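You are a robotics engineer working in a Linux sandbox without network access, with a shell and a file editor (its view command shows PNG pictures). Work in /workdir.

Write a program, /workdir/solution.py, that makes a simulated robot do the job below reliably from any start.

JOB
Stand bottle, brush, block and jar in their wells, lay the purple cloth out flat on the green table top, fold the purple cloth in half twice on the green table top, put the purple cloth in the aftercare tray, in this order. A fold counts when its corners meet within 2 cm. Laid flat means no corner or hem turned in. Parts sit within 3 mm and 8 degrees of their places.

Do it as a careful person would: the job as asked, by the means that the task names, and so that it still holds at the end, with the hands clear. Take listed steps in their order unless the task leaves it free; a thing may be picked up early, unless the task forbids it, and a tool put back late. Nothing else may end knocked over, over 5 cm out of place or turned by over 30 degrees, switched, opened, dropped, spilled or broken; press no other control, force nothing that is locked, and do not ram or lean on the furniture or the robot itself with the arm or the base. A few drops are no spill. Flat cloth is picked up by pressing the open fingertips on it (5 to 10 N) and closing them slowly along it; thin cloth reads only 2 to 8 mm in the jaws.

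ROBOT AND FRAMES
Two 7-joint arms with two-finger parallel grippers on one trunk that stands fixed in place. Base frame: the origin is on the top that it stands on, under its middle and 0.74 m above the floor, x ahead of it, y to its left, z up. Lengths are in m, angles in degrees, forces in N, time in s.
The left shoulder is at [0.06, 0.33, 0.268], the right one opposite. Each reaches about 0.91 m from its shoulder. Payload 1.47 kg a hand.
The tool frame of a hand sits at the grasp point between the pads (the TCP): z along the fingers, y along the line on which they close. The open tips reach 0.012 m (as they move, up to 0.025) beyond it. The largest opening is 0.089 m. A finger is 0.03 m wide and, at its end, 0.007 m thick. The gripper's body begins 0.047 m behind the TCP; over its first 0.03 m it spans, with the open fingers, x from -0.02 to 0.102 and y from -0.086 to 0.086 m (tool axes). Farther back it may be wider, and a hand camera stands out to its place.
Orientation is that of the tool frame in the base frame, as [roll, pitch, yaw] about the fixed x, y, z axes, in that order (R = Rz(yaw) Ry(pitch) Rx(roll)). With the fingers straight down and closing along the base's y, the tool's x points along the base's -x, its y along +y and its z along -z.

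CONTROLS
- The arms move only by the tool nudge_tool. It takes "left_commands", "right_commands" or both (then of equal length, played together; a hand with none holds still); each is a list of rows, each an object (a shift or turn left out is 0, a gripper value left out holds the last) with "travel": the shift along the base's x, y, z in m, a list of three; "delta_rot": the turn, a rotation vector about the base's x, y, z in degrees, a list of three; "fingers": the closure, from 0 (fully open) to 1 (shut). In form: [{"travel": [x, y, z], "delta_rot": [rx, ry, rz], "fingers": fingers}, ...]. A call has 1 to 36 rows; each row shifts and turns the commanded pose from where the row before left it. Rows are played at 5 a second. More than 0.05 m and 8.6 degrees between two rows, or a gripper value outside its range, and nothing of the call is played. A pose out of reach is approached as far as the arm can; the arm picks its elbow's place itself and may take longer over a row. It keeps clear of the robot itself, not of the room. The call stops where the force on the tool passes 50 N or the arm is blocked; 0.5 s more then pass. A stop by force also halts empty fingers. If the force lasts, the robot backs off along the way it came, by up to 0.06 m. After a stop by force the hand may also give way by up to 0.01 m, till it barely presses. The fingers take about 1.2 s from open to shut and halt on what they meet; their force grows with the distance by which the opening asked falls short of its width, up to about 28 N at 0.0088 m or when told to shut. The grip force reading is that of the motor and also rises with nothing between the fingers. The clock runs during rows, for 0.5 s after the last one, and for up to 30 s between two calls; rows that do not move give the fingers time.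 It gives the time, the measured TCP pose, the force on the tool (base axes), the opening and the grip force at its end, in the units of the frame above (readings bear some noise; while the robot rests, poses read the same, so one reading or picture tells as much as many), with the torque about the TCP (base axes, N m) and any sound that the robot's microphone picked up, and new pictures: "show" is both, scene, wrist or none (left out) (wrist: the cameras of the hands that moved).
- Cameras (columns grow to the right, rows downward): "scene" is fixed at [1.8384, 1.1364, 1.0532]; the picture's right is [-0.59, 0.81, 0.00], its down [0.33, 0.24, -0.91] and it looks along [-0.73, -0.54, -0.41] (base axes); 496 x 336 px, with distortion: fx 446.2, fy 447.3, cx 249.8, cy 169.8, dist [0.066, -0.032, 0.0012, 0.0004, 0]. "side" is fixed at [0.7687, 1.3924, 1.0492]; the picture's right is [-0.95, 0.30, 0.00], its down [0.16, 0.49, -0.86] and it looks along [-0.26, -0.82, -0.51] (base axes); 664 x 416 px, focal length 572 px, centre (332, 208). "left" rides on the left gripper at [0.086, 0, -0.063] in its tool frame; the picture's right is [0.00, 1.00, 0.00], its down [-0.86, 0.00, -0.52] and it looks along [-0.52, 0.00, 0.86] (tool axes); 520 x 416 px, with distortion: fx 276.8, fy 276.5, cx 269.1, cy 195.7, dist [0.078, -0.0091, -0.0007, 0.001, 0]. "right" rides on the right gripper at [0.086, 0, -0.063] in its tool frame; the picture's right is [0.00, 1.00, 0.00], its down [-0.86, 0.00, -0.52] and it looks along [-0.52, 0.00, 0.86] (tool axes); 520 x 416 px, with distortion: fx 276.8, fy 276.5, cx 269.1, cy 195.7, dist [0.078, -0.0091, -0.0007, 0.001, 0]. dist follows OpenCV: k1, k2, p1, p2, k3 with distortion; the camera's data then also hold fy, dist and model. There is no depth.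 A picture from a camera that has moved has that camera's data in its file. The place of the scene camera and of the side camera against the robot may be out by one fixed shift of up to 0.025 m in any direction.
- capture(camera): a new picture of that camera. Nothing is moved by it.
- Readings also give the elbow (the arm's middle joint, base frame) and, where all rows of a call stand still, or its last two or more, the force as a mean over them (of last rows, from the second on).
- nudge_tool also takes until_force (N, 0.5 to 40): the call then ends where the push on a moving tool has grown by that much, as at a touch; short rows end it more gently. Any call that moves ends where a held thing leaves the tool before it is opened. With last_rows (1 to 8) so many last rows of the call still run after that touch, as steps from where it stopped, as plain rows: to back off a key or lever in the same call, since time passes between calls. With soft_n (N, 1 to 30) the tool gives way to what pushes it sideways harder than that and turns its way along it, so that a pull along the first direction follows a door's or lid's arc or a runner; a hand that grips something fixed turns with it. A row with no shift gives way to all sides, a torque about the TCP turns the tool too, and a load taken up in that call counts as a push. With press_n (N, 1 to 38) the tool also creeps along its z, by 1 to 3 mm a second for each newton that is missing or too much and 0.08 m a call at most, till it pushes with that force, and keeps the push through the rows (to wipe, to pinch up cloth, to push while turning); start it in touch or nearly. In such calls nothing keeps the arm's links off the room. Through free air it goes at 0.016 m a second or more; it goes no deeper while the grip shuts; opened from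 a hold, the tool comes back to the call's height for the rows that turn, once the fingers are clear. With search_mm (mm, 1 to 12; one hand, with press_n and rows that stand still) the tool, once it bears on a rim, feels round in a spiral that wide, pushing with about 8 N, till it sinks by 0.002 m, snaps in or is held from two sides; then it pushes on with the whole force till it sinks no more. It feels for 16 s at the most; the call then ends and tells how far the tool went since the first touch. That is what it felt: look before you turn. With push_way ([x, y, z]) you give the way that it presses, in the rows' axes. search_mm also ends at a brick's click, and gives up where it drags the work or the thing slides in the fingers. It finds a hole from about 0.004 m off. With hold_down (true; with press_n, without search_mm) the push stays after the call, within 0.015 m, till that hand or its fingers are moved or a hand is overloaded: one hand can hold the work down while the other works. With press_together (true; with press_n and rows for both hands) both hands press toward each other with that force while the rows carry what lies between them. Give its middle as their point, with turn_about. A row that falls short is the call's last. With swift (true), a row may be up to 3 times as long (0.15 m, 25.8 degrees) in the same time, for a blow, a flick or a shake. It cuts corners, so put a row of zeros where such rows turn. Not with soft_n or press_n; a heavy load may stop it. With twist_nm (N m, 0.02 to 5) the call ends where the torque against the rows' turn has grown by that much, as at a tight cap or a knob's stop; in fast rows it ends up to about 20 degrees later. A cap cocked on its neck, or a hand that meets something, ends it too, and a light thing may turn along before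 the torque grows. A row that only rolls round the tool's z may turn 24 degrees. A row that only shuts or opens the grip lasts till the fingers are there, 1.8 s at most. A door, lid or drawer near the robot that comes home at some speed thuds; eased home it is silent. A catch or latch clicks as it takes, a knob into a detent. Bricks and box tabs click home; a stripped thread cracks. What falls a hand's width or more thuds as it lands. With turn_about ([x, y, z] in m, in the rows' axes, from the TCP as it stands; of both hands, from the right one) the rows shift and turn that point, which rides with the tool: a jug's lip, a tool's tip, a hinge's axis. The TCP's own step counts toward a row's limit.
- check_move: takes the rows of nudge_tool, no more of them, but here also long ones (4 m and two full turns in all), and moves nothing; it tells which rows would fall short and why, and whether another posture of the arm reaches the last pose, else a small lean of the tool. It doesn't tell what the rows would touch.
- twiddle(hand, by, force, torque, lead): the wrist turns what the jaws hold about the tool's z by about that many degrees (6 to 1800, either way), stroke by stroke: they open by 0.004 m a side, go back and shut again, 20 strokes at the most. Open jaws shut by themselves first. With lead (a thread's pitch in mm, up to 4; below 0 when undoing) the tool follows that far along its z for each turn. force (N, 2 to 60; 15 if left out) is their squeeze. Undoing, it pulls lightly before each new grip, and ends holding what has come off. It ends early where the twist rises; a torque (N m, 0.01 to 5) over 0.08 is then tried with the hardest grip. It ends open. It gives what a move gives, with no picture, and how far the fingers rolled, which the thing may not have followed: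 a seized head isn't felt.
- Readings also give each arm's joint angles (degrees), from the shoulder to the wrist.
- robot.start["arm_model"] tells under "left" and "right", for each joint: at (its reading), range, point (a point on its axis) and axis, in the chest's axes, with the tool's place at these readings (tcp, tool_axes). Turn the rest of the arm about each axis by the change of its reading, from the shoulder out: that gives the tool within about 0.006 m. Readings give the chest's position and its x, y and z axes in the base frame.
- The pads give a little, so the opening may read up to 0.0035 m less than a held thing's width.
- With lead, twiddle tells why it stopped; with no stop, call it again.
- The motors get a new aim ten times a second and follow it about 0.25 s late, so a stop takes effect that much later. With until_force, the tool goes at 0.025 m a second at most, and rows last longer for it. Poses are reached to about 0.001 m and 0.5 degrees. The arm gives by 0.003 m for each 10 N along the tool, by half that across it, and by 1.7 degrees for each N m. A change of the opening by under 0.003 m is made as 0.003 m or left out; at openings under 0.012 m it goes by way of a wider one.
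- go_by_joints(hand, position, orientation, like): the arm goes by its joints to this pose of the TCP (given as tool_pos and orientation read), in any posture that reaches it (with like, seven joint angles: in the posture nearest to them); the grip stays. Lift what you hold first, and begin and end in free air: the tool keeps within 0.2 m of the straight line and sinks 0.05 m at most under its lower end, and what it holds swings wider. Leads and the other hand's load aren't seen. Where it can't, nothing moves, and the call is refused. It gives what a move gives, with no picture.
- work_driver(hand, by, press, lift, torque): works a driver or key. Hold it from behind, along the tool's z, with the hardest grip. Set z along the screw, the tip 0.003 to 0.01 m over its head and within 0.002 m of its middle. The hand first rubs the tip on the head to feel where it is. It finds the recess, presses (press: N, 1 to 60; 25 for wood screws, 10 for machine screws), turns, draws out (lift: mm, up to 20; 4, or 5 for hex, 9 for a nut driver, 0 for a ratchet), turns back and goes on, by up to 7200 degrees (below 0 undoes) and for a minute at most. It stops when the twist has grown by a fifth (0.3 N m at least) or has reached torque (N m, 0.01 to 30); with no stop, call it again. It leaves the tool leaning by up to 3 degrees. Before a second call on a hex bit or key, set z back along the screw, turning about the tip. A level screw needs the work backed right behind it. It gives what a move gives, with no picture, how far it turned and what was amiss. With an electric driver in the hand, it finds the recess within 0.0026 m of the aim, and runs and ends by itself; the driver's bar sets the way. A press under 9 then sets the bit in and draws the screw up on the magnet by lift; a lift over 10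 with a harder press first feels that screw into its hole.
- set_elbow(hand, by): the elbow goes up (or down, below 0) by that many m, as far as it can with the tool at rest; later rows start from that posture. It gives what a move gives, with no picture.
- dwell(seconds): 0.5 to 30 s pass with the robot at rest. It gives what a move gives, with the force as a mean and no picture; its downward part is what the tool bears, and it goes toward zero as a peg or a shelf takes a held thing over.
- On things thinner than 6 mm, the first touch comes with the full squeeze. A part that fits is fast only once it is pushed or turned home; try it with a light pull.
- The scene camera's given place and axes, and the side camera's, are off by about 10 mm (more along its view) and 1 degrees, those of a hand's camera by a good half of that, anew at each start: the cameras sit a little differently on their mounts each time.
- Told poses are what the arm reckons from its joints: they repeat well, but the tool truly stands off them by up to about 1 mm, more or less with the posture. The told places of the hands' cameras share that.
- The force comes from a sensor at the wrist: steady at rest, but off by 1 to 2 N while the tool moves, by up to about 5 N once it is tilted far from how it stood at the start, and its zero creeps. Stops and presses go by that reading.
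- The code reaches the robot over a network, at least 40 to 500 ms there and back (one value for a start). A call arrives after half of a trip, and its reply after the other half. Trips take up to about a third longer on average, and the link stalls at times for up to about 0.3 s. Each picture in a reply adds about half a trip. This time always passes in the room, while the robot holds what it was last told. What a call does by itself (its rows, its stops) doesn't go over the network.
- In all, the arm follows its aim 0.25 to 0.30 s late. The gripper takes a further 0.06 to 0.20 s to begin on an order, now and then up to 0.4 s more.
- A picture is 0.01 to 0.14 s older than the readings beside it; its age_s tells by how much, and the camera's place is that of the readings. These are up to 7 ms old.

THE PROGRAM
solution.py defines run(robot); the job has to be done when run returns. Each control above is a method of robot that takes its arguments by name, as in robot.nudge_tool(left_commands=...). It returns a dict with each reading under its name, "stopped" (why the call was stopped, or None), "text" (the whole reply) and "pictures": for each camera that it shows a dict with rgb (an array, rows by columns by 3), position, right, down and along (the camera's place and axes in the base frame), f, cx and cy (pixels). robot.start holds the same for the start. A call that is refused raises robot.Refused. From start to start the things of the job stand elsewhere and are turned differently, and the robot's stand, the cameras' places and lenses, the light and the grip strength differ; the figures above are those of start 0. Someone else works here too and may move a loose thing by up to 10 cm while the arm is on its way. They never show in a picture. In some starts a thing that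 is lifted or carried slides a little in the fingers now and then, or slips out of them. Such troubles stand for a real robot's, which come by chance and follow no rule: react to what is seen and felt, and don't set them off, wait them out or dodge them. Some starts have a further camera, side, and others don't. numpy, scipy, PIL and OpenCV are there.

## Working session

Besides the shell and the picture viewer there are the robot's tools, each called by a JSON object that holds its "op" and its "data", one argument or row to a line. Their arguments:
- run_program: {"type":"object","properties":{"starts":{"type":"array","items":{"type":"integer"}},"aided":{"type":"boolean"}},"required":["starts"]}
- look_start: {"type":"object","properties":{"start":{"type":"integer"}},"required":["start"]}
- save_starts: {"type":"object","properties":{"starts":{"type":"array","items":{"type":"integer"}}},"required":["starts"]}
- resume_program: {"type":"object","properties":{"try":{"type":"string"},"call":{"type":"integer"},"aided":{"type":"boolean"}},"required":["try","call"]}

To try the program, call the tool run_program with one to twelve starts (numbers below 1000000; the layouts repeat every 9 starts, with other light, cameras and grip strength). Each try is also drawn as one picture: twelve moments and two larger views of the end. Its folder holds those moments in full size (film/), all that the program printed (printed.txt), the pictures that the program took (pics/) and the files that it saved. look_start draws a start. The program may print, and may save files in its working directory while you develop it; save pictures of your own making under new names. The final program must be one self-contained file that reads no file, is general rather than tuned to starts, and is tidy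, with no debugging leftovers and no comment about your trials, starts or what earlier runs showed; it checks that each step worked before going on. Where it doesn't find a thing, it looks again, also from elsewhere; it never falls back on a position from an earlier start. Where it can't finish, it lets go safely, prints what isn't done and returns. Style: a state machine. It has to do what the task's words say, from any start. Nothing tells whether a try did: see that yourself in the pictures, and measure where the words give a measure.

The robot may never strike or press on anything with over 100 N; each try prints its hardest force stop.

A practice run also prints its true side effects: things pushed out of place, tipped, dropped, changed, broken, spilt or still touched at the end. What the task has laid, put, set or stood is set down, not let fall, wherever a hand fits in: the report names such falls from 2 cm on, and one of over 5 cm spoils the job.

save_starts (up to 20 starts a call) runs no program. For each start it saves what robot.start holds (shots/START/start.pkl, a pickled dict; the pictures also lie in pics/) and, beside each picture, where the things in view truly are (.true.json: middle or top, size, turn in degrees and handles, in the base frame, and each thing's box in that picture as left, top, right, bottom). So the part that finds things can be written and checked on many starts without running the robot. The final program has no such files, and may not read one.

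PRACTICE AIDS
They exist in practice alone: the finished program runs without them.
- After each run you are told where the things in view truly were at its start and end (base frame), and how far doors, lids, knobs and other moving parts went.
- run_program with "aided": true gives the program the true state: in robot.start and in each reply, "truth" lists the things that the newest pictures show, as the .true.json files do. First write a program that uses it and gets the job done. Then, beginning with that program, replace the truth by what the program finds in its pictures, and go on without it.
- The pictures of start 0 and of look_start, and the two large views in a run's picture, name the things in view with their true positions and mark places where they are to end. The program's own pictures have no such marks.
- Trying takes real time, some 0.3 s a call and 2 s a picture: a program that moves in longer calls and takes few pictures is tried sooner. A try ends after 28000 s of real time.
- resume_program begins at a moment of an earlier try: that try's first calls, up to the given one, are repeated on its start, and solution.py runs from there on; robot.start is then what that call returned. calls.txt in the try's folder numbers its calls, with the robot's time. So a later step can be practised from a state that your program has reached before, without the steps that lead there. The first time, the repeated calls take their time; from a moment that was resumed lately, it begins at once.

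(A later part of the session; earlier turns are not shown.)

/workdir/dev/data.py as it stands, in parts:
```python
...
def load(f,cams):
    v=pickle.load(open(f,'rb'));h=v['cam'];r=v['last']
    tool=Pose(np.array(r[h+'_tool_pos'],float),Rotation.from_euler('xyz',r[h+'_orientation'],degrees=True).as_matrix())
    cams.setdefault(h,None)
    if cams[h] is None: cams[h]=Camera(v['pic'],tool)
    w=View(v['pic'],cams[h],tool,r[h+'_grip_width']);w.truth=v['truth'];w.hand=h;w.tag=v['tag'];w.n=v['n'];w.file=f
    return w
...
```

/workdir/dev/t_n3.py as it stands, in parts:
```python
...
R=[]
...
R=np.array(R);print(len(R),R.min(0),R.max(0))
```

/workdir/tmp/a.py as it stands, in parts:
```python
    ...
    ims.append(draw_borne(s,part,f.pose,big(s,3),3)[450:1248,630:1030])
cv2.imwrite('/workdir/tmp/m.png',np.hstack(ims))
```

{"op": "run_program", "data": {
  "starts": [1000,1001,1002,1003,1004,1005,1006,1007,1008,1009,1010,1011]
}}

```text
start 1000: the program ran to its end; ended at 538 s after 222 calls; force stops 0; side effects: none; picture: runs/116_start1000/film.png
truly, at the start (base frame, m): aftercare tray middle [0.288, -0.376, 0.014], turned 89.0 degrees; chain wash bottle middle [0.164, -0.109, 0.04], turned 126.0 degrees; chain brush middle [0.238, -0.128, 0.038], turned 94.0 degrees; buffing block middle [0.415, -0.167, 0.03], turned 61.0 degrees; polish jar middle [0.486, -0.286, 0.021], turned 66.0 degrees; purple cloth middle [0.341, 0.232, 0.012], its own corners [[0.458, 0.135, 0.026], [0.464, 0.327, 0.003], [0.195, 0.302, 0.001], [0.205, 0.142, 0.007]], 63% lying open; green table top top [0.185, -0.072, 0.0], turned -90.0 degrees; aftercare tray top [0.32, -0.376, 0.004], turned -91.0 degrees; wooden tray middle [0.299, 0.153, 0.009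], turned 81.0 degrees
truly, at the end (base frame, m): aftercare tray middle [0.288, -0.376, 0.014], turned 88.0 degrees; chain wash bottle middle [0.194, -0.441, 0.044], turned 125.0 degrees; chain brush middle [0.195, -0.398, 0.042], turned 73.0 degrees; buffing block middle [0.196, -0.361, 0.034], turned 89.0 degrees; polish jar middle [0.198, -0.314, 0.025], turned 65.0 degrees; purple cloth middle [0.325, -0.369, 0.008], its own corners [[0.254, -0.301, 0.007], [0.265, -0.296, 0.009], [0.262, -0.304, 0.011], [0.259, -0.303, 0.005]], 27% lying open; green table top top [0.185, -0.072, 0.0], turned -90.0 degrees; aftercare tray top [0.32, -0.377, 0.004], turned -92.0 degrees; wooden tray middle [0.299, 0.153, 0.009], turned 81.0 degrees; battery pack middle [0.27, 0.468, 0.025], turned 90.0 degrees; red lead middle [0.385, 0.538, 0.003]; yellow lead middle [0.465, 0.538, 0.003]; lens stand middle [0.269, 0.57, 0.055], turned 90.0 degrees
The job is done.

start 1001: the program ran to its end; ended at 488 s after 223 calls; force stops 0; side effects: none; picture: runs/116_start1001/film.png
truly, at the start (base frame, m): aftercare tray middle [0.357, -0.382, 0.014], turned 88.0 degrees; chain wash bottle middle [0.359, -0.16, 0.04], turned 76.0 degrees; chain brush middle [0.26, -0.176, 0.038], turned 77.0 degrees; buffing block middle [0.353, -0.112, 0.03], turned 113.0 degrees; polish jar middle [0.442, -0.112, 0.021], turned 86.0 degrees; purple cloth middle [0.341, 0.232, 0.013], its own corners [[0.453, 0.169, 0.001], [0.467, 0.329, 0.003], [0.196, 0.301, 0.001], [0.205, 0.143, 0.007]], 61% lying open; green table top top [0.185, -0.072, 0.0], turned -90.0 degrees; aftercare tray top [0.389, -0.383, 0.004], turned -92.0 degrees; wooden tray middle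 [0.245, 0.145, 0.009], turned 82.0 degrees
truly, at the end (base frame, m): aftercare tray middle [0.357, -0.382, 0.014], turned 86.0 degrees; chain wash bottle middle [0.261, -0.443, 0.044], turned 74.0 degrees; chain brush middle [0.263, -0.4, 0.042], turned 78.0 degrees; buffing block middle [0.266, -0.364, 0.034], turned 85.0 degrees; polish jar middle [0.27, -0.316, 0.025], turned 85.0 degrees; purple cloth middle [0.396, -0.389, 0.008], its own corners [[0.339, -0.315, 0.007], [0.339, -0.312, 0.009], [0.334, -0.322, 0.01], [0.34, -0.317, 0.005]], 26% lying open; green table top top [0.185, -0.072, 0.0], turned -90.0 degrees; aftercare tray top [0.389, -0.384, 0.004], turned -94.0 degrees; wooden tray middle [0.245, 0.145, 0.009], turned 82.0 degrees; battery pack middle [0.27, 0.468, 0.025], turned 90.0 degrees; red lead middle [0.385, 0.538, 0.003]; yellow lead middle [0.465, 0.538, 0.003]; lens stand middle [0.269, 0.57, 0.055], turned 90.0 degrees
The job is done.

start 1002: the program ran to its end; ended at 475 s after 222 calls; force stops 0; side effects: none; picture: runs/116_start1002/film.png
truly, at the start (base frame, m): aftercare tray middle [0.369, -0.384, 0.014], turned 89.0 degrees; chain wash bottle middle [0.346, -0.156, 0.04], turned 124.0 degrees; chain brush middle [0.2, -0.131, 0.038], turned 78.0 degrees; buffing block middle [0.333, -0.235, 0.03], turned 71.0 degrees; polish jar middle [0.481, -0.157, 0.021], turned 67.0 degrees; purple cloth middle [0.341, 0.231, 0.015], its own corners [[0.459, 0.182, 0.006], [0.465, 0.319, 0.023], [0.198, 0.301, 0.006], [0.205, 0.143, 0.007]], 60% lying open; green table top top [0.185, -0.073, 0.0], turned -90.0 degrees; aftercare tray top [0.401, -0.384, 0.004], turned -91.0 degrees; wooden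 tray middle [0.303, 0.222, 0.009], turned 91.0 degrees
truly, at the end (base frame, m): aftercare tray middle [0.369, -0.385, 0.014], turned 89.0 degrees; chain wash bottle middle [0.276, -0.451, 0.044], turned 124.0 degrees; chain brush middle [0.276, -0.409, 0.042], turned 33.0 degrees; buffing block middle [0.278, -0.371, 0.034], turned 89.0 degrees; polish jar middle [0.278, -0.322, 0.025], turned 67.0 degrees; purple cloth middle [0.404, -0.389, 0.009], its own corners [[0.332, -0.315, 0.007], [0.337, -0.335, 0.008], [0.335, -0.342, 0.011], [0.336, -0.317, 0.005]], 28% lying open; green table top top [0.185, -0.073, 0.0], turned -90.0 degrees; aftercare tray top [0.401, -0.386, 0.004], turned -91.0 degrees; wooden tray middle [0.303, 0.222, 0.009], turned 91.0 degrees; battery pack middle [0.27, 0.468, 0.025], turned 90.0 degrees; red lead middle [0.385, 0.538, 0.003]; yellow lead middle [0.465, 0.538, 0.003]; lens stand middle [0.269, 0.57, 0.055], turned 90.0 degrees
The job is done.

start 1003: the program ran to its end; ended at 514 s after 218 calls; force stops 0; side effects: none; picture: runs/116_start1003/film.png
truly, at the start (base frame, m): aftercare tray middle [0.339, -0.39, 0.014], turned 84.0 degrees; chain wash bottle middle [0.207, -0.148, 0.04], turned 53.0 degrees; chain brush middle [0.245, -0.201, 0.038], turned 113.0 degrees; buffing block middle [0.321, -0.172, 0.03], turned 81.0 degrees; polish jar middle [0.432, -0.148, 0.021], turned 116.0 degrees; purple cloth middle [0.341, 0.232, 0.013], its own corners [[0.452, 0.19, 0.009], [0.468, 0.327, 0.003], [0.196, 0.3, 0.001], [0.204, 0.144, 0.007]], 61% lying open; green table top top [0.185, -0.073, 0.0], turned -90.0 degrees; aftercare tray top [0.371, -0.393, 0.004], turned -96.0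 degrees; wooden tray middle [0.271, 0.138, 0.009], turned 94.0 degrees
truly, at the end (base frame, m): aftercare tray middle [0.336, -0.399, 0.014], turned 81.0 degrees; chain wash bottle middle [0.234, -0.45, 0.044], turned 49.0 degrees; chain brush middle [0.241, -0.408, 0.042], turned 65.0 degrees; buffing block middle [0.248, -0.371, 0.034], turned 81.0 degrees; polish jar middle [0.254, -0.323, 0.025], turned 115.0 degrees; purple cloth middle [0.374, -0.401, 0.008], its own corners [[0.312, -0.326, 0.007], [0.323, -0.322, 0.008], [0.318, -0.329, 0.011], [0.319, -0.328, 0.005]], 27% lying open; green table top top [0.185, -0.073, 0.0], turned -90.0 degrees; aftercare tray top [0.367, -0.404, 0.004], turned -99.0 degrees; wooden tray middle [0.271, 0.14, 0.009], turned 93.0 degrees; battery pack middle [0.27, 0.468, 0.025], turned 90.0 degrees; red lead middle [0.385, 0.538, 0.003]; yellow lead middle [0.465, 0.538, 0.003]; lens stand middle [0.269, 0.57, 0.055], turned 90.0 degrees
The job is done.

start 1004: the program ran to its end; ended at 567 s after 217 calls; force stops 0; side effects: none; picture: runs/116_start1004/film.png
truly, at the start (base frame, m): aftercare tray middle [0.379, -0.384, 0.014], turned 90.0 degrees; chain wash bottle middle [0.257, -0.12, 0.04], turned 106.0 degrees; chain brush middle [0.313, -0.132, 0.038], turned 110.0 degrees; buffing block middle [0.405, -0.221, 0.03], turned 89.0 degrees; polish jar middle [0.464, -0.135, 0.021], turned 109.0 degrees; purple cloth middle [0.341, 0.23, 0.014], its own corners [[0.463, 0.172, 0.006], [0.462, 0.318, 0.006], [0.196, 0.299, 0.008], [0.204, 0.143, 0.007]], 60% lying open; green table top top [0.185, -0.073, 0.0], turned -90.0 degrees; aftercare tray top [0.411, -0.384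, 0.004], turned -90.0 degrees; wooden tray middle [0.338, 0.216, 0.009], turned 93.0 degrees
truly, at the end (base frame, m): aftercare tray middle [0.378, -0.384, 0.014], turned 89.0 degrees; chain wash bottle middle [0.284, -0.45, 0.044], turned 105.0 degrees; chain brush middle [0.286, -0.408, 0.042], turned 108.0 degrees; buffing block middle [0.286, -0.369, 0.034], turned 88.0 degrees; polish jar middle [0.287, -0.322, 0.025], turned 109.0 degrees; purple cloth middle [0.413, -0.387, 0.008], its own corners [[0.346, -0.319, 0.007], [0.352, -0.316, 0.009], [0.348, -0.325, 0.01], [0.353, -0.32, 0.005]], 27% lying open; green table top top [0.185, -0.073, 0.0], turned -90.0 degrees; aftercare tray top [0.41, -0.385, 0.004], turned -91.0 degrees; wooden tray middle [0.339, 0.216, 0.009], turned 93.0 degrees; battery pack middle [0.27, 0.468, 0.025], turned 90.0 degrees; red lead middle [0.385, 0.538, 0.003]; yellow lead middle [0.465, 0.538, 0.003]; lens stand middle [0.269, 0.57, 0.055], turned 90.0 degrees
The job is done.

start 1005: the program ran to its end; ended at 611 s after 230 calls; force stops 0; side effects: none; picture: runs/116_start1005/film.png
truly, at the start (base frame, m): aftercare tray middle [0.378, -0.396, 0.014], turned 88.0 degrees; chain wash bottle middle [0.306, -0.148, 0.04], turned 52.0 degrees; chain brush middle [0.245, -0.127, 0.038], turned 65.0 degrees; buffing block middle [0.349, -0.235, 0.03], turned 117.0 degrees; polish jar middle [0.416, -0.135, 0.021], turned 98.0 degrees; purple cloth middle [0.341, 0.235, 0.011], its own corners [[0.455, 0.157, 0.001], [0.467, 0.328, 0.003], [0.196, 0.299, 0.001], [0.208, 0.145, 0.006]], 61% lying open; green table top top [0.185, -0.072, 0.0], turned -90.0 degrees; aftercare tray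 top [0.41, -0.398, 0.004], turned -92.0 degrees; wooden tray middle [0.277, 0.115, 0.009], turned 70.0 degrees
truly, at the end (base frame, m): aftercare tray middle [0.376, -0.397, 0.014], turned 88.0 degrees; chain wash bottle middle [0.281, -0.462, 0.044], turned 53.0 degrees; chain brush middle [0.282, -0.419, 0.042], turned 45.0 degrees; buffing block middle [0.285, -0.382, 0.034], turned 87.0 degrees; polish jar middle [0.286, -0.332, 0.025], turned 98.0 degrees; purple cloth middle [0.409, -0.398, 0.008], its own corners [[0.342, -0.325, 0.008], [0.349, -0.332, 0.009], [0.348, -0.337, 0.01], [0.344, -0.325, 0.005]], 28% lying open; green table top top [0.185, -0.072, 0.0], turned -90.0 degrees; aftercare tray top [0.408, -0.398, 0.004], turned -92.0 degrees; wooden tray middle [0.283, 0.153, 0.009], turned 79.0 degrees; battery pack middle [0.27, 0.468, 0.025], turned 90.0 degrees; red lead middle [0.385, 0.538, 0.003]; yellow lead middle [0.465, 0.538, 0.003]; lens stand middle [0.269, 0.57, 0.055], turned 90.0 degrees
The job is done.

start 1006: the program ran to its end; ended at 523 s after 232 calls; force stops 0; side effects: none; picture: runs/116_start1006/film.png
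truly, at the start (base frame, m): aftercare tray middle [0.372, -0.402, 0.014], turned 93.0 degrees; chain wash bottle middle [0.273, -0.257, 0.04], turned 66.0 degrees; chain brush middle [0.23, -0.166, 0.038], turned 57.0 degrees; buffing block middle [0.356, -0.131, 0.03], turned 54.0 degrees; polish jar middle [0.493, -0.118, 0.021], turned 116.0 degrees; purple cloth middle [0.341, 0.233, 0.011], its own corners [[0.443, 0.186, 0.003], [0.467, 0.328, 0.003], [0.196, 0.299, 0.001], [0.204, 0.145, 0.007]], 61% lying open; green table top top [0.185, -0.072, 0.0], turned -90.0 degrees; aftercare tray top [0.404, -0.4, 0.004], turned -87.0 degrees; wooden tray middle [0.262, 0.129, 0.009], turned 84.0 degrees
truly, at the end (base frame, m): aftercare tray middle [0.373, -0.401, 0.014], turned 93.0 degrees; chain wash bottle middle [0.284, -0.473, 0.044], turned 66.0 degrees; chain brush middle [0.282, -0.431, 0.042], turned 12.0 degrees; buffing block middle [0.28, -0.394, 0.034], turned 92.0 degrees; polish jar middle [0.279, -0.344, 0.025], turned 116.0 degrees; purple cloth middle [0.407, -0.402, 0.009], its own corners [[0.334, -0.344, 0.008], [0.337, -0.336, 0.008], [0.333, -0.346, 0.011], [0.341, -0.346, 0.006]], 27% lying open; green table top top [0.185, -0.072, 0.0], turned -90.0 degrees; aftercare tray top [0.405, -0.4, 0.004], turned -87.0 degrees; wooden tray middle [0.262, 0.135, 0.009], turned 85.0 degrees; battery pack middle [0.27, 0.468, 0.025], turned 90.0 degrees; red lead middle [0.385, 0.538, 0.003]; yellow lead middle [0.465, 0.538, 0.003]; lens stand middle [0.269, 0.57, 0.055], turned 90.0 degrees
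The job is done.

start 1007: the program ran to its end; ended at 491 s after 231 calls; force stops 0; side effects: none; picture: runs/116_start1007/film.png
truly, at the start (base frame, m): aftercare tray middle [0.301, -0.399, 0.014], turned 85.0 degrees; chain wash bottle middle [0.176, -0.23, 0.04], turned 62.0 degrees; chain brush middle [0.257, -0.221, 0.038], turned 96.0 degrees; buffing block middle [0.328, -0.251, 0.03], turned 90.0 degrees; polish jar middle [0.472, -0.19, 0.021], turned 129.0 degrees; purple cloth middle [0.341, 0.238, 0.01], its own corners [[0.447, 0.18, 0.001], [0.468, 0.328, 0.003], [0.196, 0.3, 0.001], [0.207, 0.143, 0.007]], 61% lying open; green table top top [0.185, -0.072, 0.0], turned -90.0 degrees; aftercare tray top [0.333, -0.401, 0.004], turned -95.0 degrees; wooden tray middle [0.272, 0.119, 0.009], turned 103.0 degrees
truly, at the end (base frame, m): aftercare tray middle [0.306, -0.394, 0.014], turned 86.0 degrees; chain wash bottle middle [0.209, -0.455, 0.044], turned 63.0 degrees; chain brush middle [0.212, -0.413, 0.042], turned 51.0 degrees; buffing block middle [0.214, -0.376, 0.034], turned 86.0 degrees; polish jar middle [0.219, -0.326, 0.025], turned 129.0 degrees; purple cloth middle [0.341, -0.398, 0.008], its own corners [[0.279, -0.325, 0.007], [0.278, -0.326, 0.009], [0.274, -0.334, 0.01], [0.282, -0.329, 0.005]], 27% lying open; green table top top [0.185, -0.072, 0.0], turned -90.0 degrees; aftercare tray top [0.338, -0.396, 0.004], turned -94.0 degrees; wooden tray middle [0.272, 0.143, 0.009], turned 97.0 degrees; battery pack middle [0.27, 0.468, 0.025], turned 90.0 degrees; red lead middle [0.385, 0.538, 0.003]; yellow lead middle [0.465, 0.538, 0.003]; lens stand middle [0.269, 0.57, 0.055], turned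 90.0 degrees
The job is done.

start 1008: the program ran to its end; ended at 529 s after 224 calls; force stops 0; side effects: none; picture: runs/116_start1008/film.png
truly, at the start (base frame, m): aftercare tray middle [0.339, -0.394, 0.014], turned 86.0 degrees; chain wash bottle middle [0.187, -0.213, 0.04], turned 103.0 degrees; chain brush middle [0.267, -0.153, 0.038], turned 98.0 degrees; buffing block middle [0.357, -0.254, 0.03], turned 100.0 degrees; polish jar middle [0.466, -0.194, 0.021], turned 91.0 degrees; purple cloth middle [0.341, 0.231, 0.013], its own corners [[0.457, 0.168, 0.001], [0.467, 0.327, 0.003], [0.196, 0.3, 0.001], [0.206, 0.143, 0.007]], 62% lying open; green table top top [0.185, -0.073, 0.0], turned -90.0 degrees; aftercare tray top [0.371, -0.396, 0.004], turned -94.0 degrees; wooden tray middle [0.228, 0.145, 0.009], turned 85.0 degrees
truly, at the end (base frame, m): aftercare tray middle [0.339, -0.394, 0.014], turned 86.0 degrees; chain wash bottle middle [0.242, -0.456, 0.044], turned 103.0 degrees; chain brush middle [0.245, -0.413, 0.042], turned 78.0 degrees; buffing block middle [0.248, -0.376, 0.034], turned 85.0 degrees; polish jar middle [0.251, -0.327, 0.025], turned 90.0 degrees; purple cloth middle [0.374, -0.398, 0.008], its own corners [[0.308, -0.328, 0.007], [0.318, -0.322, 0.009], [0.315, -0.33, 0.01], [0.312, -0.329, 0.005]], 28% lying open; green table top top [0.185, -0.073, 0.0], turned -90.0 degrees; aftercare tray top [0.371, -0.397, 0.004], turned -94.0 degrees; wooden tray middle [0.228, 0.145, 0.009], turned 85.0 degrees; battery pack middle [0.27, 0.468, 0.025], turned 90.0 degrees; red lead middle [0.385, 0.538, 0.003]; yellow lead middle [0.465, 0.538, 0.003]; lens stand middle [0.269,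 0.57, 0.055], turned 90.0 degrees
The job is done.

start 1009: the program ran to its end; ended at 616 s after 228 calls; force stops 0; side effects: none; picture: runs/116_start1009/film.png
truly, at the start (base frame, m): aftercare tray middle [0.288, -0.376, 0.014], turned 89.0 degrees; chain wash bottle middle [0.164, -0.109, 0.04], turned 126.0 degrees; chain brush middle [0.238, -0.128, 0.038], turned 94.0 degrees; buffing block middle [0.415, -0.167, 0.03], turned 61.0 degrees; polish jar middle [0.486, -0.286, 0.021], turned 66.0 degrees; purple cloth middle [0.341, 0.232, 0.012], its own corners [[0.458, 0.135, 0.026], [0.464, 0.327, 0.003], [0.195, 0.302, 0.001], [0.205, 0.142, 0.007]], 63% lying open; green table top top [0.185, -0.072, 0.0], turned -90.0 degrees; aftercare tray top [0.32, -0.376, 0.004], turned -91.0 degrees; wooden tray middle [0.299, 0.153, 0.009], turned 81.0 degrees
truly, at the end (base frame, m): aftercare tray middle [0.288, -0.378, 0.014], turned 89.0 degrees; chain wash bottle middle [0.195, -0.444, 0.044], turned 125.0 degrees; chain brush middle [0.195, -0.401, 0.042], turned 75.0 degrees; buffing block middle [0.196, -0.364, 0.034], turned 89.0 degrees; polish jar middle [0.197, -0.315, 0.025], turned 65.0 degrees; purple cloth middle [0.321, -0.383, 0.008], its own corners [[0.259, -0.306, 0.008], [0.255, -0.321, 0.007], [0.254, -0.325, 0.01], [0.262, -0.309, 0.005]], 27% lying open; green table top top [0.185, -0.072, 0.0], turned -90.0 degrees; aftercare tray top [0.32, -0.379, 0.004], turned -91.0 degrees; wooden tray middle [0.299, 0.153, 0.009], turned 81.0 degrees; battery pack middle [0.27, 0.468, 0.025], turned 90.0 degrees; red lead middle [0.385, 0.538, 0.003]; yellow lead middle [0.465, 0.538, 0.003]; lens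 stand middle [0.269, 0.57, 0.055], turned 90.0 degrees
The job is done.

start 1010: the program ran to its end; ended at 464 s after 215 calls; force stops 0; side effects: none; picture: runs/116_start1010/film.png
truly, at the start (base frame, m): aftercare tray middle [0.357, -0.382, 0.014], turned 88.0 degrees; chain wash bottle middle [0.359, -0.16, 0.04], turned 76.0 degrees; chain brush middle [0.26, -0.176, 0.038], turned 77.0 degrees; buffing block middle [0.353, -0.112, 0.03], turned 113.0 degrees; polish jar middle [0.442, -0.112, 0.021], turned 86.0 degrees; purple cloth middle [0.341, 0.232, 0.013], its own corners [[0.453, 0.169, 0.001], [0.467, 0.329, 0.003], [0.196, 0.301, 0.001], [0.205, 0.143, 0.007]], 61% lying open; green table top top [0.185, -0.073, 0.0], turned -90.0 degrees; aftercare tray top [0.389, -0.383, 0.004], turned -92.0 degrees; wooden tray middle [0.245, 0.144, 0.009], turned 82.0 degrees
truly, at the end (base frame, m): aftercare tray middle [0.358, -0.381, 0.014], turned 88.0 degrees; chain wash bottle middle [0.264, -0.445, 0.044], turned 76.0 degrees; chain brush middle [0.265, -0.404, 0.042], turned 77.0 degrees; buffing block middle [0.266, -0.365, 0.034], turned 88.0 degrees; polish jar middle [0.269, -0.317, 0.025], turned 86.0 degrees; purple cloth middle [0.391, -0.386, 0.008], its own corners [[0.325, -0.32, 0.007], [0.328, -0.314, 0.009], [0.325, -0.325, 0.01], [0.327, -0.32, 0.005]], 27% lying open; green table top top [0.185, -0.073, 0.0], turned -90.0 degrees; aftercare tray top [0.39, -0.382, 0.004], turned -92.0 degrees; wooden tray middle [0.245, 0.144, 0.009], turned 82.0 degrees; battery pack middle [0.27, 0.468, 0.025], turned 90.0 degrees; red lead middle [0.385, 0.538, 0.003]; yellow lead middle [0.465, 0.538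, 0.003]; lens stand middle [0.269, 0.57, 0.055], turned 90.0 degrees
The job is done.

start 1011: the program ran to its end; ended at 490 s after 226 calls; force stops 0; side effects: none; picture: runs/116_start1011/film.png
truly, at the start (base frame, m): aftercare tray middle [0.369, -0.384, 0.014], turned 89.0 degrees; chain wash bottle middle [0.346, -0.155, 0.04], turned 124.0 degrees; chain brush middle [0.2, -0.131, 0.038], turned 78.0 degrees; buffing block middle [0.333, -0.235, 0.03], turned 71.0 degrees; polish jar middle [0.481, -0.157, 0.021], turned 67.0 degrees; purple cloth middle [0.341, 0.231, 0.015], its own corners [[0.459, 0.183, 0.006], [0.465, 0.319, 0.023], [0.198, 0.301, 0.006], [0.205, 0.143, 0.007]], 60% lying open; green table top top [0.185, -0.072, 0.0], turned -90.0 degrees; aftercare tray top [0.401, -0.384, 0.004], turned -91.0 degrees; wooden tray middle [0.303, 0.222, 0.009], turned 91.0 degrees
truly, at the end (base frame, m): aftercare tray middle [0.368, -0.384, 0.014], turned 88.0 degrees; chain wash bottle middle [0.273, -0.448, 0.044], turned 125.0 degrees; chain brush middle [0.275, -0.406, 0.042], turned 25.0 degrees; buffing block middle [0.277, -0.368, 0.034], turned 88.0 degrees; polish jar middle [0.278, -0.32, 0.025], turned 68.0 degrees; purple cloth middle [0.405, -0.39, 0.008], its own corners [[0.335, -0.321, 0.008], [0.348, -0.316, 0.009], [0.342, -0.324, 0.01], [0.34, -0.324, 0.005]], 27% lying open; green table top top [0.185, -0.072, 0.0], turned -90.0 degrees; aftercare tray top [0.4, -0.385, 0.004], turned -92.0 degrees; wooden tray middle [0.303, 0.222, 0.009], turned 91.0 degrees; battery pack middle [0.27, 0.468, 0.025], turned 90.0 degrees; red lead middle [0.385, 0.538, 0.003]; yellow lead middle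 [0.465, 0.538, 0.003]; lens stand middle [0.269, 0.57, 0.055], turned 90.0 degrees
CARRY_PART: stopped in row 2 (right hand): the held thing left the tool; the commanded pose is now the measured one
The job is done.
```

```bash
cd /workdir; ls runs/116_start1002 runs/116_start1002/pics | tr '\n' ' '; tail -75 runs/116_start1002/calls.txt | cut -c1-150; cat runs/116_start1002/pics/*_right.json | tail -30
```

```text
runs/116_start1002: calls.txt film film.png pics printed.txt solution.py  runs/116_start1002/pics: 000_left.json 000_left.png 000_right.json 000_right.png 000_scene.json 000_scene.png 000_side.json 000_side.png 002_left.json 002_left.png 007_left.json 007_left.png 010_right.json 010_right.png 015_right.json 015_right.png 020_right.json 020_right.png 026_right.json 026_right.png 031_right.json 031_right.png 037_right.json 037_right.png 045_right.json 045_right.png 050_right.json 050_right.png 055_right.json 055_right.png 063_right.json 063_right.png 074_right.json 074_right.png 079_right.json 079_right.png 084_right.json 084_right.png 090_right.json 090_right.png 092_right.json 092_right.png 097_right.json 097_right.png 102_right.json 102_right.png 108_right.json 108_right.png 110_right.json 110_right.png 117_left.json 117_left.png 119_left.json 119_left.png 134_right.json 134_right.png 155_right.json 155_right.png 173_right.json 173_right.png 181_left.json 181_left.png 182_right.json 182_right.png 204_right.json 204_right.png 212_right.json 212_right.png 228_right.json 228_right.png 237_right.json 237_right.png 246_right.json 246_right.png 259_right.json 259_right.png 261_right.json 261_right.png 148 311.4 s nudge_tool
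149 313.2 s nudge_tool
150 313.3 s capture
151 313.4 s capture
152 315.5 s nudge_tool
153 317.1 s nudge_tool
154 318.7 s nudge_tool
155 319.9 s nudge_tool
156 328.6 s nudge_tool
157 329.4 s nudge_tool
158 333.6 s nudge_tool
159 335.9 s nudge_tool
160 337.3 s nudge_tool
161 339.3 s nudge_tool
162 339.7 s check_move
163 341.9 s nudge_tool
164 343.9 s go_by_joints
165 345.0 s go_by_joints
166 346.0 s go_by_joints
167 347.7 s go_by_joints
168 348.7 s nudge_tool
169 351.6 s nudge_tool
170 351.7 s capture
171 354.6 s nudge_tool
172 356.9 s nudge_tool
173 359.1 s nudge_tool
174 360.3 s nudge_tool
175 362.1 s nudge_tool
176 363.9 s nudge_tool
177 366.7 s nudge_tool
178 366.8 s capture
179 370.1 s go_by_joints
180 371.1 s nudge_tool
181 374.4 s go_by_joints
182 375.4 s nudge_tool
183 378.6 s nudge_tool
184 381.6 s nudge_tool
185 384.3 s nudge_tool
186 386.9 s nudge_tool
187 391.7 s nudge_tool
188 393.6 s nudge_tool
189 396.6 s nudge_tool
190 400.3 s nudge_tool
191 404.1 s nudge_tool
192 404.1 s capture
193 407.0 s nudge_tool
194 409.0 s nudge_tool
195 411.2 s nudge_tool
196 412.4 s nudge_tool
197 417.2 s nudge_tool
198 419.0 s nudge_tool
199 421.8 s nudge_tool
200 421.9 s capture
201 424.6 s nudge_tool
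202 426.9 s nudge_tool
203 429.0 s nudge_tool
204 430.2 s nudge_tool
205 431.8 s nudge_tool
206 433.7 s nudge_tool
207 436.4 s nudge_tool
208 436.5 s capture
209 440.0 s go_by_joints
210 441.0 s nudge_tool
211 443.4 s nudge_tool
212 446.5 s nudge_tool
213 449.1 s nudge_tool
214 451.7 s nudge_tool
215 459.5 s nudge_tool
216 462.6 s nudge_tool
217 464.0 s nudge_tool
218 466.8 s nudge_tool
219 472.9 s nudge_tool
220 472.9 s capture
221 475.1 s nudge_tool
222 475.1 s capture
{"position": [0.2883, -0.3913, 0.4137], "right": [0.0016, 1.0, -0.0011], "down": [0.8549, -0.0009, 0.5188], "along": [0.5188, -0.0018, -0.8549], "f": 276.8, "cx": 269.1, "cy": 195.7, "fy": 276.5, "dist": [0.078, -0.0091, -0.0007, 0.001, 0], "model": "radial", "age_s": 0.043}{"position": [0.31, -0.275, 0.4194], "right": [-0.4983, 0.867, 0.0011], "down": [0.8502, 0.4885, 0.1963], "along": [0.1696, 0.0988, -0.9805], "f": 276.8, "cx": 269.1, "cy": 195.7, "fy": 276.5, "dist": [0.078, -0.0091, -0.0007, 0.001, 0], "model": "radial", "age_s": 0.045}{"position": [0.3293, -0.2688, 0.3393], "right": [0.0015, -1.0, -0.0019], "down": [-0.9807, -0.0018, 0.1952], "along": [-0.1952, 0.0016, -0.9807], "f": 276.8, "cx": 269.1, "cy": 195.7, "fy": 276.5, "dist": [0.078, -0.0091, -0.0007, 0.001, 0], "model": "radial", "age_s": 0.043}{"position": [0.3902, -0.0825, 0.184], "right": [0.8557, -0.5175, -0.0006], "down": [-0.443, -0.7331, 0.516], "along": [-0.2675, -0.4413, -0.8565], "f": 276.8, "cx": 269.1, "cy": 195.7, "fy": 276.5, "dist": [0.078, -0.0091, -0.0007, 0.001, 0], "model": "radial", "age_s": 0.032}{"position": [0.3919, -0.0811, 0.1189], "right": [0.856, -0.5171, -0.0008], "down": [-0.4427, -0.7337, 0.5155], "along": [-0.2672, -0.4409, -0.8569], "f": 276.8, "cx": 269.1, "cy": 195.7, "fy": 276.5, "dist": [0.078, -0.0091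, -0.0007, 0.001, 0], "model": "radial", "age_s": 0.043}{"position": [0.3198, -0.3765, 0.1543], "right": [0.8558, -0.5172, -0.0014], "down": [-0.4422, -0.7331, 0.5169], "along": [-0.2683, -0.4417, -0.8561], "f": 276.8, "cx": 269.1, "cy": 195.7, "fy": 276.5, "dist": [0.078, -0.0091, -0.0007, 0.001, 0], "model": "radial", "age_s": 0.039}{"position": [0.3196, -0.3756, 0.1924], "right": [0.8557, -0.5176, 0.0002], "down": [-0.4431, -0.7323, 0.5171], "along": [-0.2675, -0.4426, -0.8559], "f": 276.8, "cx": 269.1, "cy": 195.7, "fy": 276.5, "dist": [0.078, -0.0091, -0.0007, 0.001, 0], "model": "radial", "age_s": 0.042}{"position": [0.1281, -0.0568, 0.1682], "right": [0.7175, 0.6965, 0.0008], "down": [0.4813, -0.4967, 0.7222], "along": [0.5034, -0.5179, -0.6917], "f": 276.8, "cx": 269.1, "cy": 195.7, "fy": 276.5, "dist": [0.078, -0.0091, -0.0007, 0.001, 0], "model": "radial", "age_s": 0.047}{"position": [0.1274, -0.055, 0.1034], "right": [0.718, 0.6961, 0.0008], "down": [0.481, -0.497, 0.7222], "along": [0.5031, -0.5181, -0.6917], "f": 276.8, "cx": 269.1, "cy": 195.7, "fy": 276.5, "dist": [0.078, -0.0091, -0.0007, 0.001, 0], "model": "radial", "age_s": 0.055}{"position": [0.279, -0.3045, 0.1403], "right": [0.9999, -0.016, 0.0044], "down": [-0.0142, -0.6944, 0.7194], "along": [-0.0085, -0.7194, -0.6945], "f": 276.8, "cx": 269.1, "cy": 195.7, "fy": 276.5, "dist": [0.078, -0.0091, -0.0007, 0.001, 0], "model": "radial", "age_s": 0.054}{"position": [0.276, -0.3052, 0.1752], "right": [0.9999, -0.0115, 0.0018], "down": [-0.0092, -0.6934, 0.7205], "along": [-0.007, -0.7205, -0.6935], "f": 276.8, "cx": 269.1, "cy": 195.7, "fy": 276.5, "dist": [0.078, -0.0091, -0.0007, 0.001, 0], "model": "radial", "age_s": 0.051}{"position": [0.3669, -0.1375, 0.1622], "right": [0.9435, -0.3314, 0.0041], "down":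 [-0.232, -0.6517, 0.722], "along": [-0.2366, -0.6821, -0.6919], "f": 276.8, "cx": 269.1, "cy": 195.7, "fy": 276.5, "dist": [0.078, -0.0091, -0.0007, 0.001, 0], "model": "radial", "age_s": 0.028}{"position": [0.3667, -0.1369, 0.0975], "right": [0.9434, -0.3315, 0.0042], "down": [-0.2324, -0.652, 0.7217], "along": [-0.2365, -0.6819, -0.6921], "f": 276.8, "cx": 269.1, "cy": 195.7, "fy": 276.5, "dist": [0.078, -0.0091, -0.0007, 0.001, 0], "model": "radial", "age_s": 0.045}{"position": [0.2789, -0.2672, 0.1335], "right": [1.0, -0.0107, 0.0032], "down": [-0.0097, -0.6941, 0.7198], "along": [-0.0055, -0.7198, -0.6942], "f": 276.8, "cx": 269.1, "cy": 195.7, "fy": 276.5, "dist": [0.078, -0.0091, -0.0007, 0.001, 0], "model": "radial", "age_s": 0.027}{"position": [0.2781, -0.267, 0.1717], "right": [1.0, -0.0105, 0.0041], "down": [-0.0103, -0.6937, 0.7202], "along": [-0.0046, -0.7202, -0.6938], "f": 276.8, "cx": 269.1, "cy": 195.7, "fy": 276.5, "dist": [0.078, -0.0091, -0.0007, 0.001, 0], "model": "radial", "age_s": 0.045}{"position": [0.5249, -0.0817, 0.1787], "right": [0.86, -0.5103, -0.0015], "down": [-0.4348, -0.7342, 0.5215], "along": [-0.2672, -0.4479, -0.8532], "f": 276.8, "cx": 269.1, "cy": 195.7, "fy": 276.5, "dist": [0.078, -0.0091, -0.0007, 0.001, 0], "model": "radial", "age_s": 0.044}{"position": [0.5246, -0.0813, 0.1139], "right": [0.8587, -0.5125, -0.0017], "down": [-0.4368, -0.7335, 0.5208], "along": [-0.2682, -0.4465, -0.8537], "f": 276.8, "cx": 269.1, "cy": 195.7, "fy": 276.5, "dist": [0.078, -0.0091, -0.0007, 0.001, 0], "model": "radial", "age_s": 0.045}{"position": [0.3217, -0.2476, 0.1499], "right": [0.8588, -0.5124, -0.0017], "down": [-0.4368, -0.7338, 0.5204], "along": [-0.2678, -0.4462, -0.8539], "f": 276.8, "cx": 269.1, "cy": 195.7, "fy": 276.5, "dist": [0.078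, -0.0091, -0.0007, 0.001, 0], "model": "radial", "age_s": 0.027}{"position": [0.3233, -0.2459, 0.1881], "right": [0.8588, -0.5123, -0.0004], "down": [-0.4372, -0.7335, 0.5205], "along": [-0.2669, -0.4468, -0.8539], "f": 276.8, "cx": 269.1, "cy": 195.7, "fy": 276.5, "dist": [0.078, -0.0091, -0.0007, 0.001, 0], "model": "radial", "age_s": 0.025}{"position": [0.4399, -0.3419, 0.3004], "right": [0.3401, -0.9404, -0.0032], "down": [-0.8058, -0.2931, 0.5146], "along": [-0.4848, -0.1724, -0.8575], "f": 276.8, "cx": 269.1, "cy": 195.7, "fy": 276.5, "dist": [0.078, -0.0091, -0.0007, 0.001, 0], "model": "radial", "age_s": 0.023}{"position": [0.4989, -0.1116, 0.3894], "right": [-0.0071, -1.0, -0.0045], "down": [-0.8951, 0.0042, 0.4459], "along": [-0.4459, 0.0072, -0.8951], "f": 276.8, "cx": 269.1, "cy": 195.7, "fy": 276.5, "dist": [0.078, -0.0091, -0.0007, 0.001, 0], "model": "radial", "age_s": 0.042}{"position": [0.5339, -0.112, 0.3904], "right": [-0.0044, -1.0, -0.0064], "down": [-0.8982, 0.0011, 0.4395], "along": [-0.4395, 0.0077, -0.8982], "f": 276.8, "cx": 269.1, "cy": 195.7, "fy": 276.5, "dist": [0.078, -0.0091, -0.0007, 0.001, 0], "model": "radial", "age_s": 0.051}{"position": [0.4003, -0.1123, 0.39], "right": [0.0001, -1.0, -0.0074], "down": [-0.9811, -0.0015, 0.1936], "along": [-0.1936, 0.0072, -0.9811], "f": 276.8, "cx": 269.1, "cy": 195.7, "fy": 276.5, "dist": [0.078, -0.0091, -0.0007, 0.001, 0], "model": "radial", "age_s": 0.038}{"position": [0.6002, -0.1106, 0.1705], "right": [0.0014, -1.0, 0.0006], "down": [-0.8555, -0.0009, 0.5179], "along": [-0.5179, -0.0012, -0.8555], "f": 276.8, "cx": 269.1, "cy": 195.7, "fy": 276.5, "dist": [0.078, -0.0091, -0.0007, 0.001, 0], "model": "radial", "age_s": 0.041}{"position": [0.5066, -0.108, 0.3904], "right": [-0.0044, -1.0, 0.0044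], "down": [-0.8975, 0.0059, 0.4409], "along": [-0.4409, -0.002, -0.8975], "f": 276.8, "cx": 269.1, "cy": 195.7, "fy": 276.5, "dist": [0.078, -0.0091, -0.0007, 0.001, 0], "model": "radial", "age_s": 0.025}{"position": [0.536, -0.0591, 0.3906], "right": [-0.0022, -1.0, -0.0015], "down": [-0.8965, 0.0013, 0.443], "along": [-0.443, 0.0024, -0.8965], "f": 276.8, "cx": 269.1, "cy": 195.7, "fy": 276.5, "dist": [0.078, -0.0091, -0.0007, 0.001, 0], "model": "radial", "age_s": 0.053}{"position": [0.43, -0.0598, 0.3908], "right": [-0.0057, -1.0, 0.0011], "down": [-0.9811, 0.0058, 0.1936], "along": [-0.1936, -0.0, -0.9811], "f": 276.8, "cx": 269.1, "cy": 195.7, "fy": 276.5, "dist": [0.078, -0.0091, -0.0007, 0.001, 0], "model": "radial", "age_s": 0.026}{"position": [0.4299, -0.058, 0.3901], "right": [-0.0066, -1.0, -0.0016], "down": [-0.9813, 0.0062, 0.1925], "along": [-0.1925, 0.0028, -0.9813], "f": 276.8, "cx": 269.1, "cy": 195.7, "fy": 276.5, "dist": [0.078, -0.0091, -0.0007, 0.001, 0], "model": "radial", "age_s": 0.05}{"position": [0.4308, -0.0605, 0.3895], "right": [0.0014, -1.0, -0.0009], "down": [-0.9799, -0.0015, 0.1998], "along": [-0.1998, 0.0007, -0.9799], "f": 276.8, "cx": 269.1, "cy": 195.7, "fy": 276.5, "dist": [0.078, -0.0091, -0.0007, 0.001, 0], "model": "radial", "age_s": 0.026}{"position": [0.4493, -0.3843, 0.3008], "right": [-0.0048, -1.0, -0.0013], "down": [-0.8597, 0.0035, 0.5107], "along": [-0.5107, 0.0035, -0.8597], "f": 276.8, "cx": 269.1, "cy": 195.7, "fy": 276.5, "dist": [0.078, -0.0091, -0.0007, 0.001, 0], "model": "radial", "age_s": 0.052}{"position": [0.5179, -0.3852, 0.3908], "right": [-0.0046, -1.0, 0.0002], "down": [-0.8993, 0.0042, 0.4374], "along": [-0.4374, 0.0018, -0.8993], "f": 276.8, "cx": 269.1, "cy": 195.7, "fy": 276.5, "dist": [0.078, -0.0091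, -0.0007, 0.001, 0], "model": "radial", "age_s": 0.038}
```

```bash
cd /workdir; cat > dev/top.py <<'EOF'
# top.py RUN_startS[:k] ... : top views (1 mm/px) of the last k wide pictures of a run without log
import sys,glob,json,cv2,numpy as np
rows=[]
for a in sys.argv[1:]:
    run,_,k=a.partition(':');k=int(k or 7);row=[]
    for f in sorted(glob.glob('/workdir/runs/%s/pics/*_[lr]*.png'%run)):
        c=json.load(open(f[:-3]+'json'))
        if c['position'][2]<0.385: continue
        row.append((f,c))
    ims=[]
    for f,c in row[-k:]:
        im=cv2.imread(f);R=np.array([c['right'],c['down'],c['along']]);p=np.array(c['position'])
        def grab(x0,y0,n,s):
            u,v=np.meshgrid(np.arange(n),np.arange(n));P=np.stack([x0-(v-n/2)*s,y0-(u-n/2)*s,0*u+0.003],-1)
            px=cv2.projectPoints(((P-p)@R.T).reshape(-1,3),np.zeros(3),np.zeros(3),np.array([[c['f'],0,c['cx']],[0,c['fy'],c['cy']],[0,0,1]]),np.array(c['dist'],float))[0].reshape(n,n,2).astype(np.float32)
            return cv2.remap(im,px[...,0],px[...,1],cv2.INTER_CUBIC)
        t=grab(0.38,-0.2,200,0.004).astype(int);m=(t[...,0]>t[...,1]*1.2)&(t[...,2]>t[...,1]*1.12)
        v,u=np.nonzero(m);x0,y0=(0.38-(np.median(v)-100)*0.004,-0.2-(np.median(u)-100)*0.004) if len(v) else (0.38,-0.2)
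        s=0.001 if m.sum()*16e-6>0.028 else 0.0006
        t=grab(x0,y0,340,s);cv2.putText(t,run[-4:]+' '+f.split('/')[-1][:3],(3,14),0,0.5,(0,0,255),1);ims.append(t)
    rows.append(np.hstack(ims+[0*ims[0]]*(k-len(ims))))
w=max(r.shape[1] for r in rows)
cv2.imwrite('/workdir/tmp/m.png',np.vstack([np.pad(r,((0,0),(0,w-r.shape[1]),(0,0))) for r in rows]))
EOF
python3 dev/top.py 116_start1002:6 116_start1009:6 116_start1005:6 116_start1010:6
```

```text
(no output)
```

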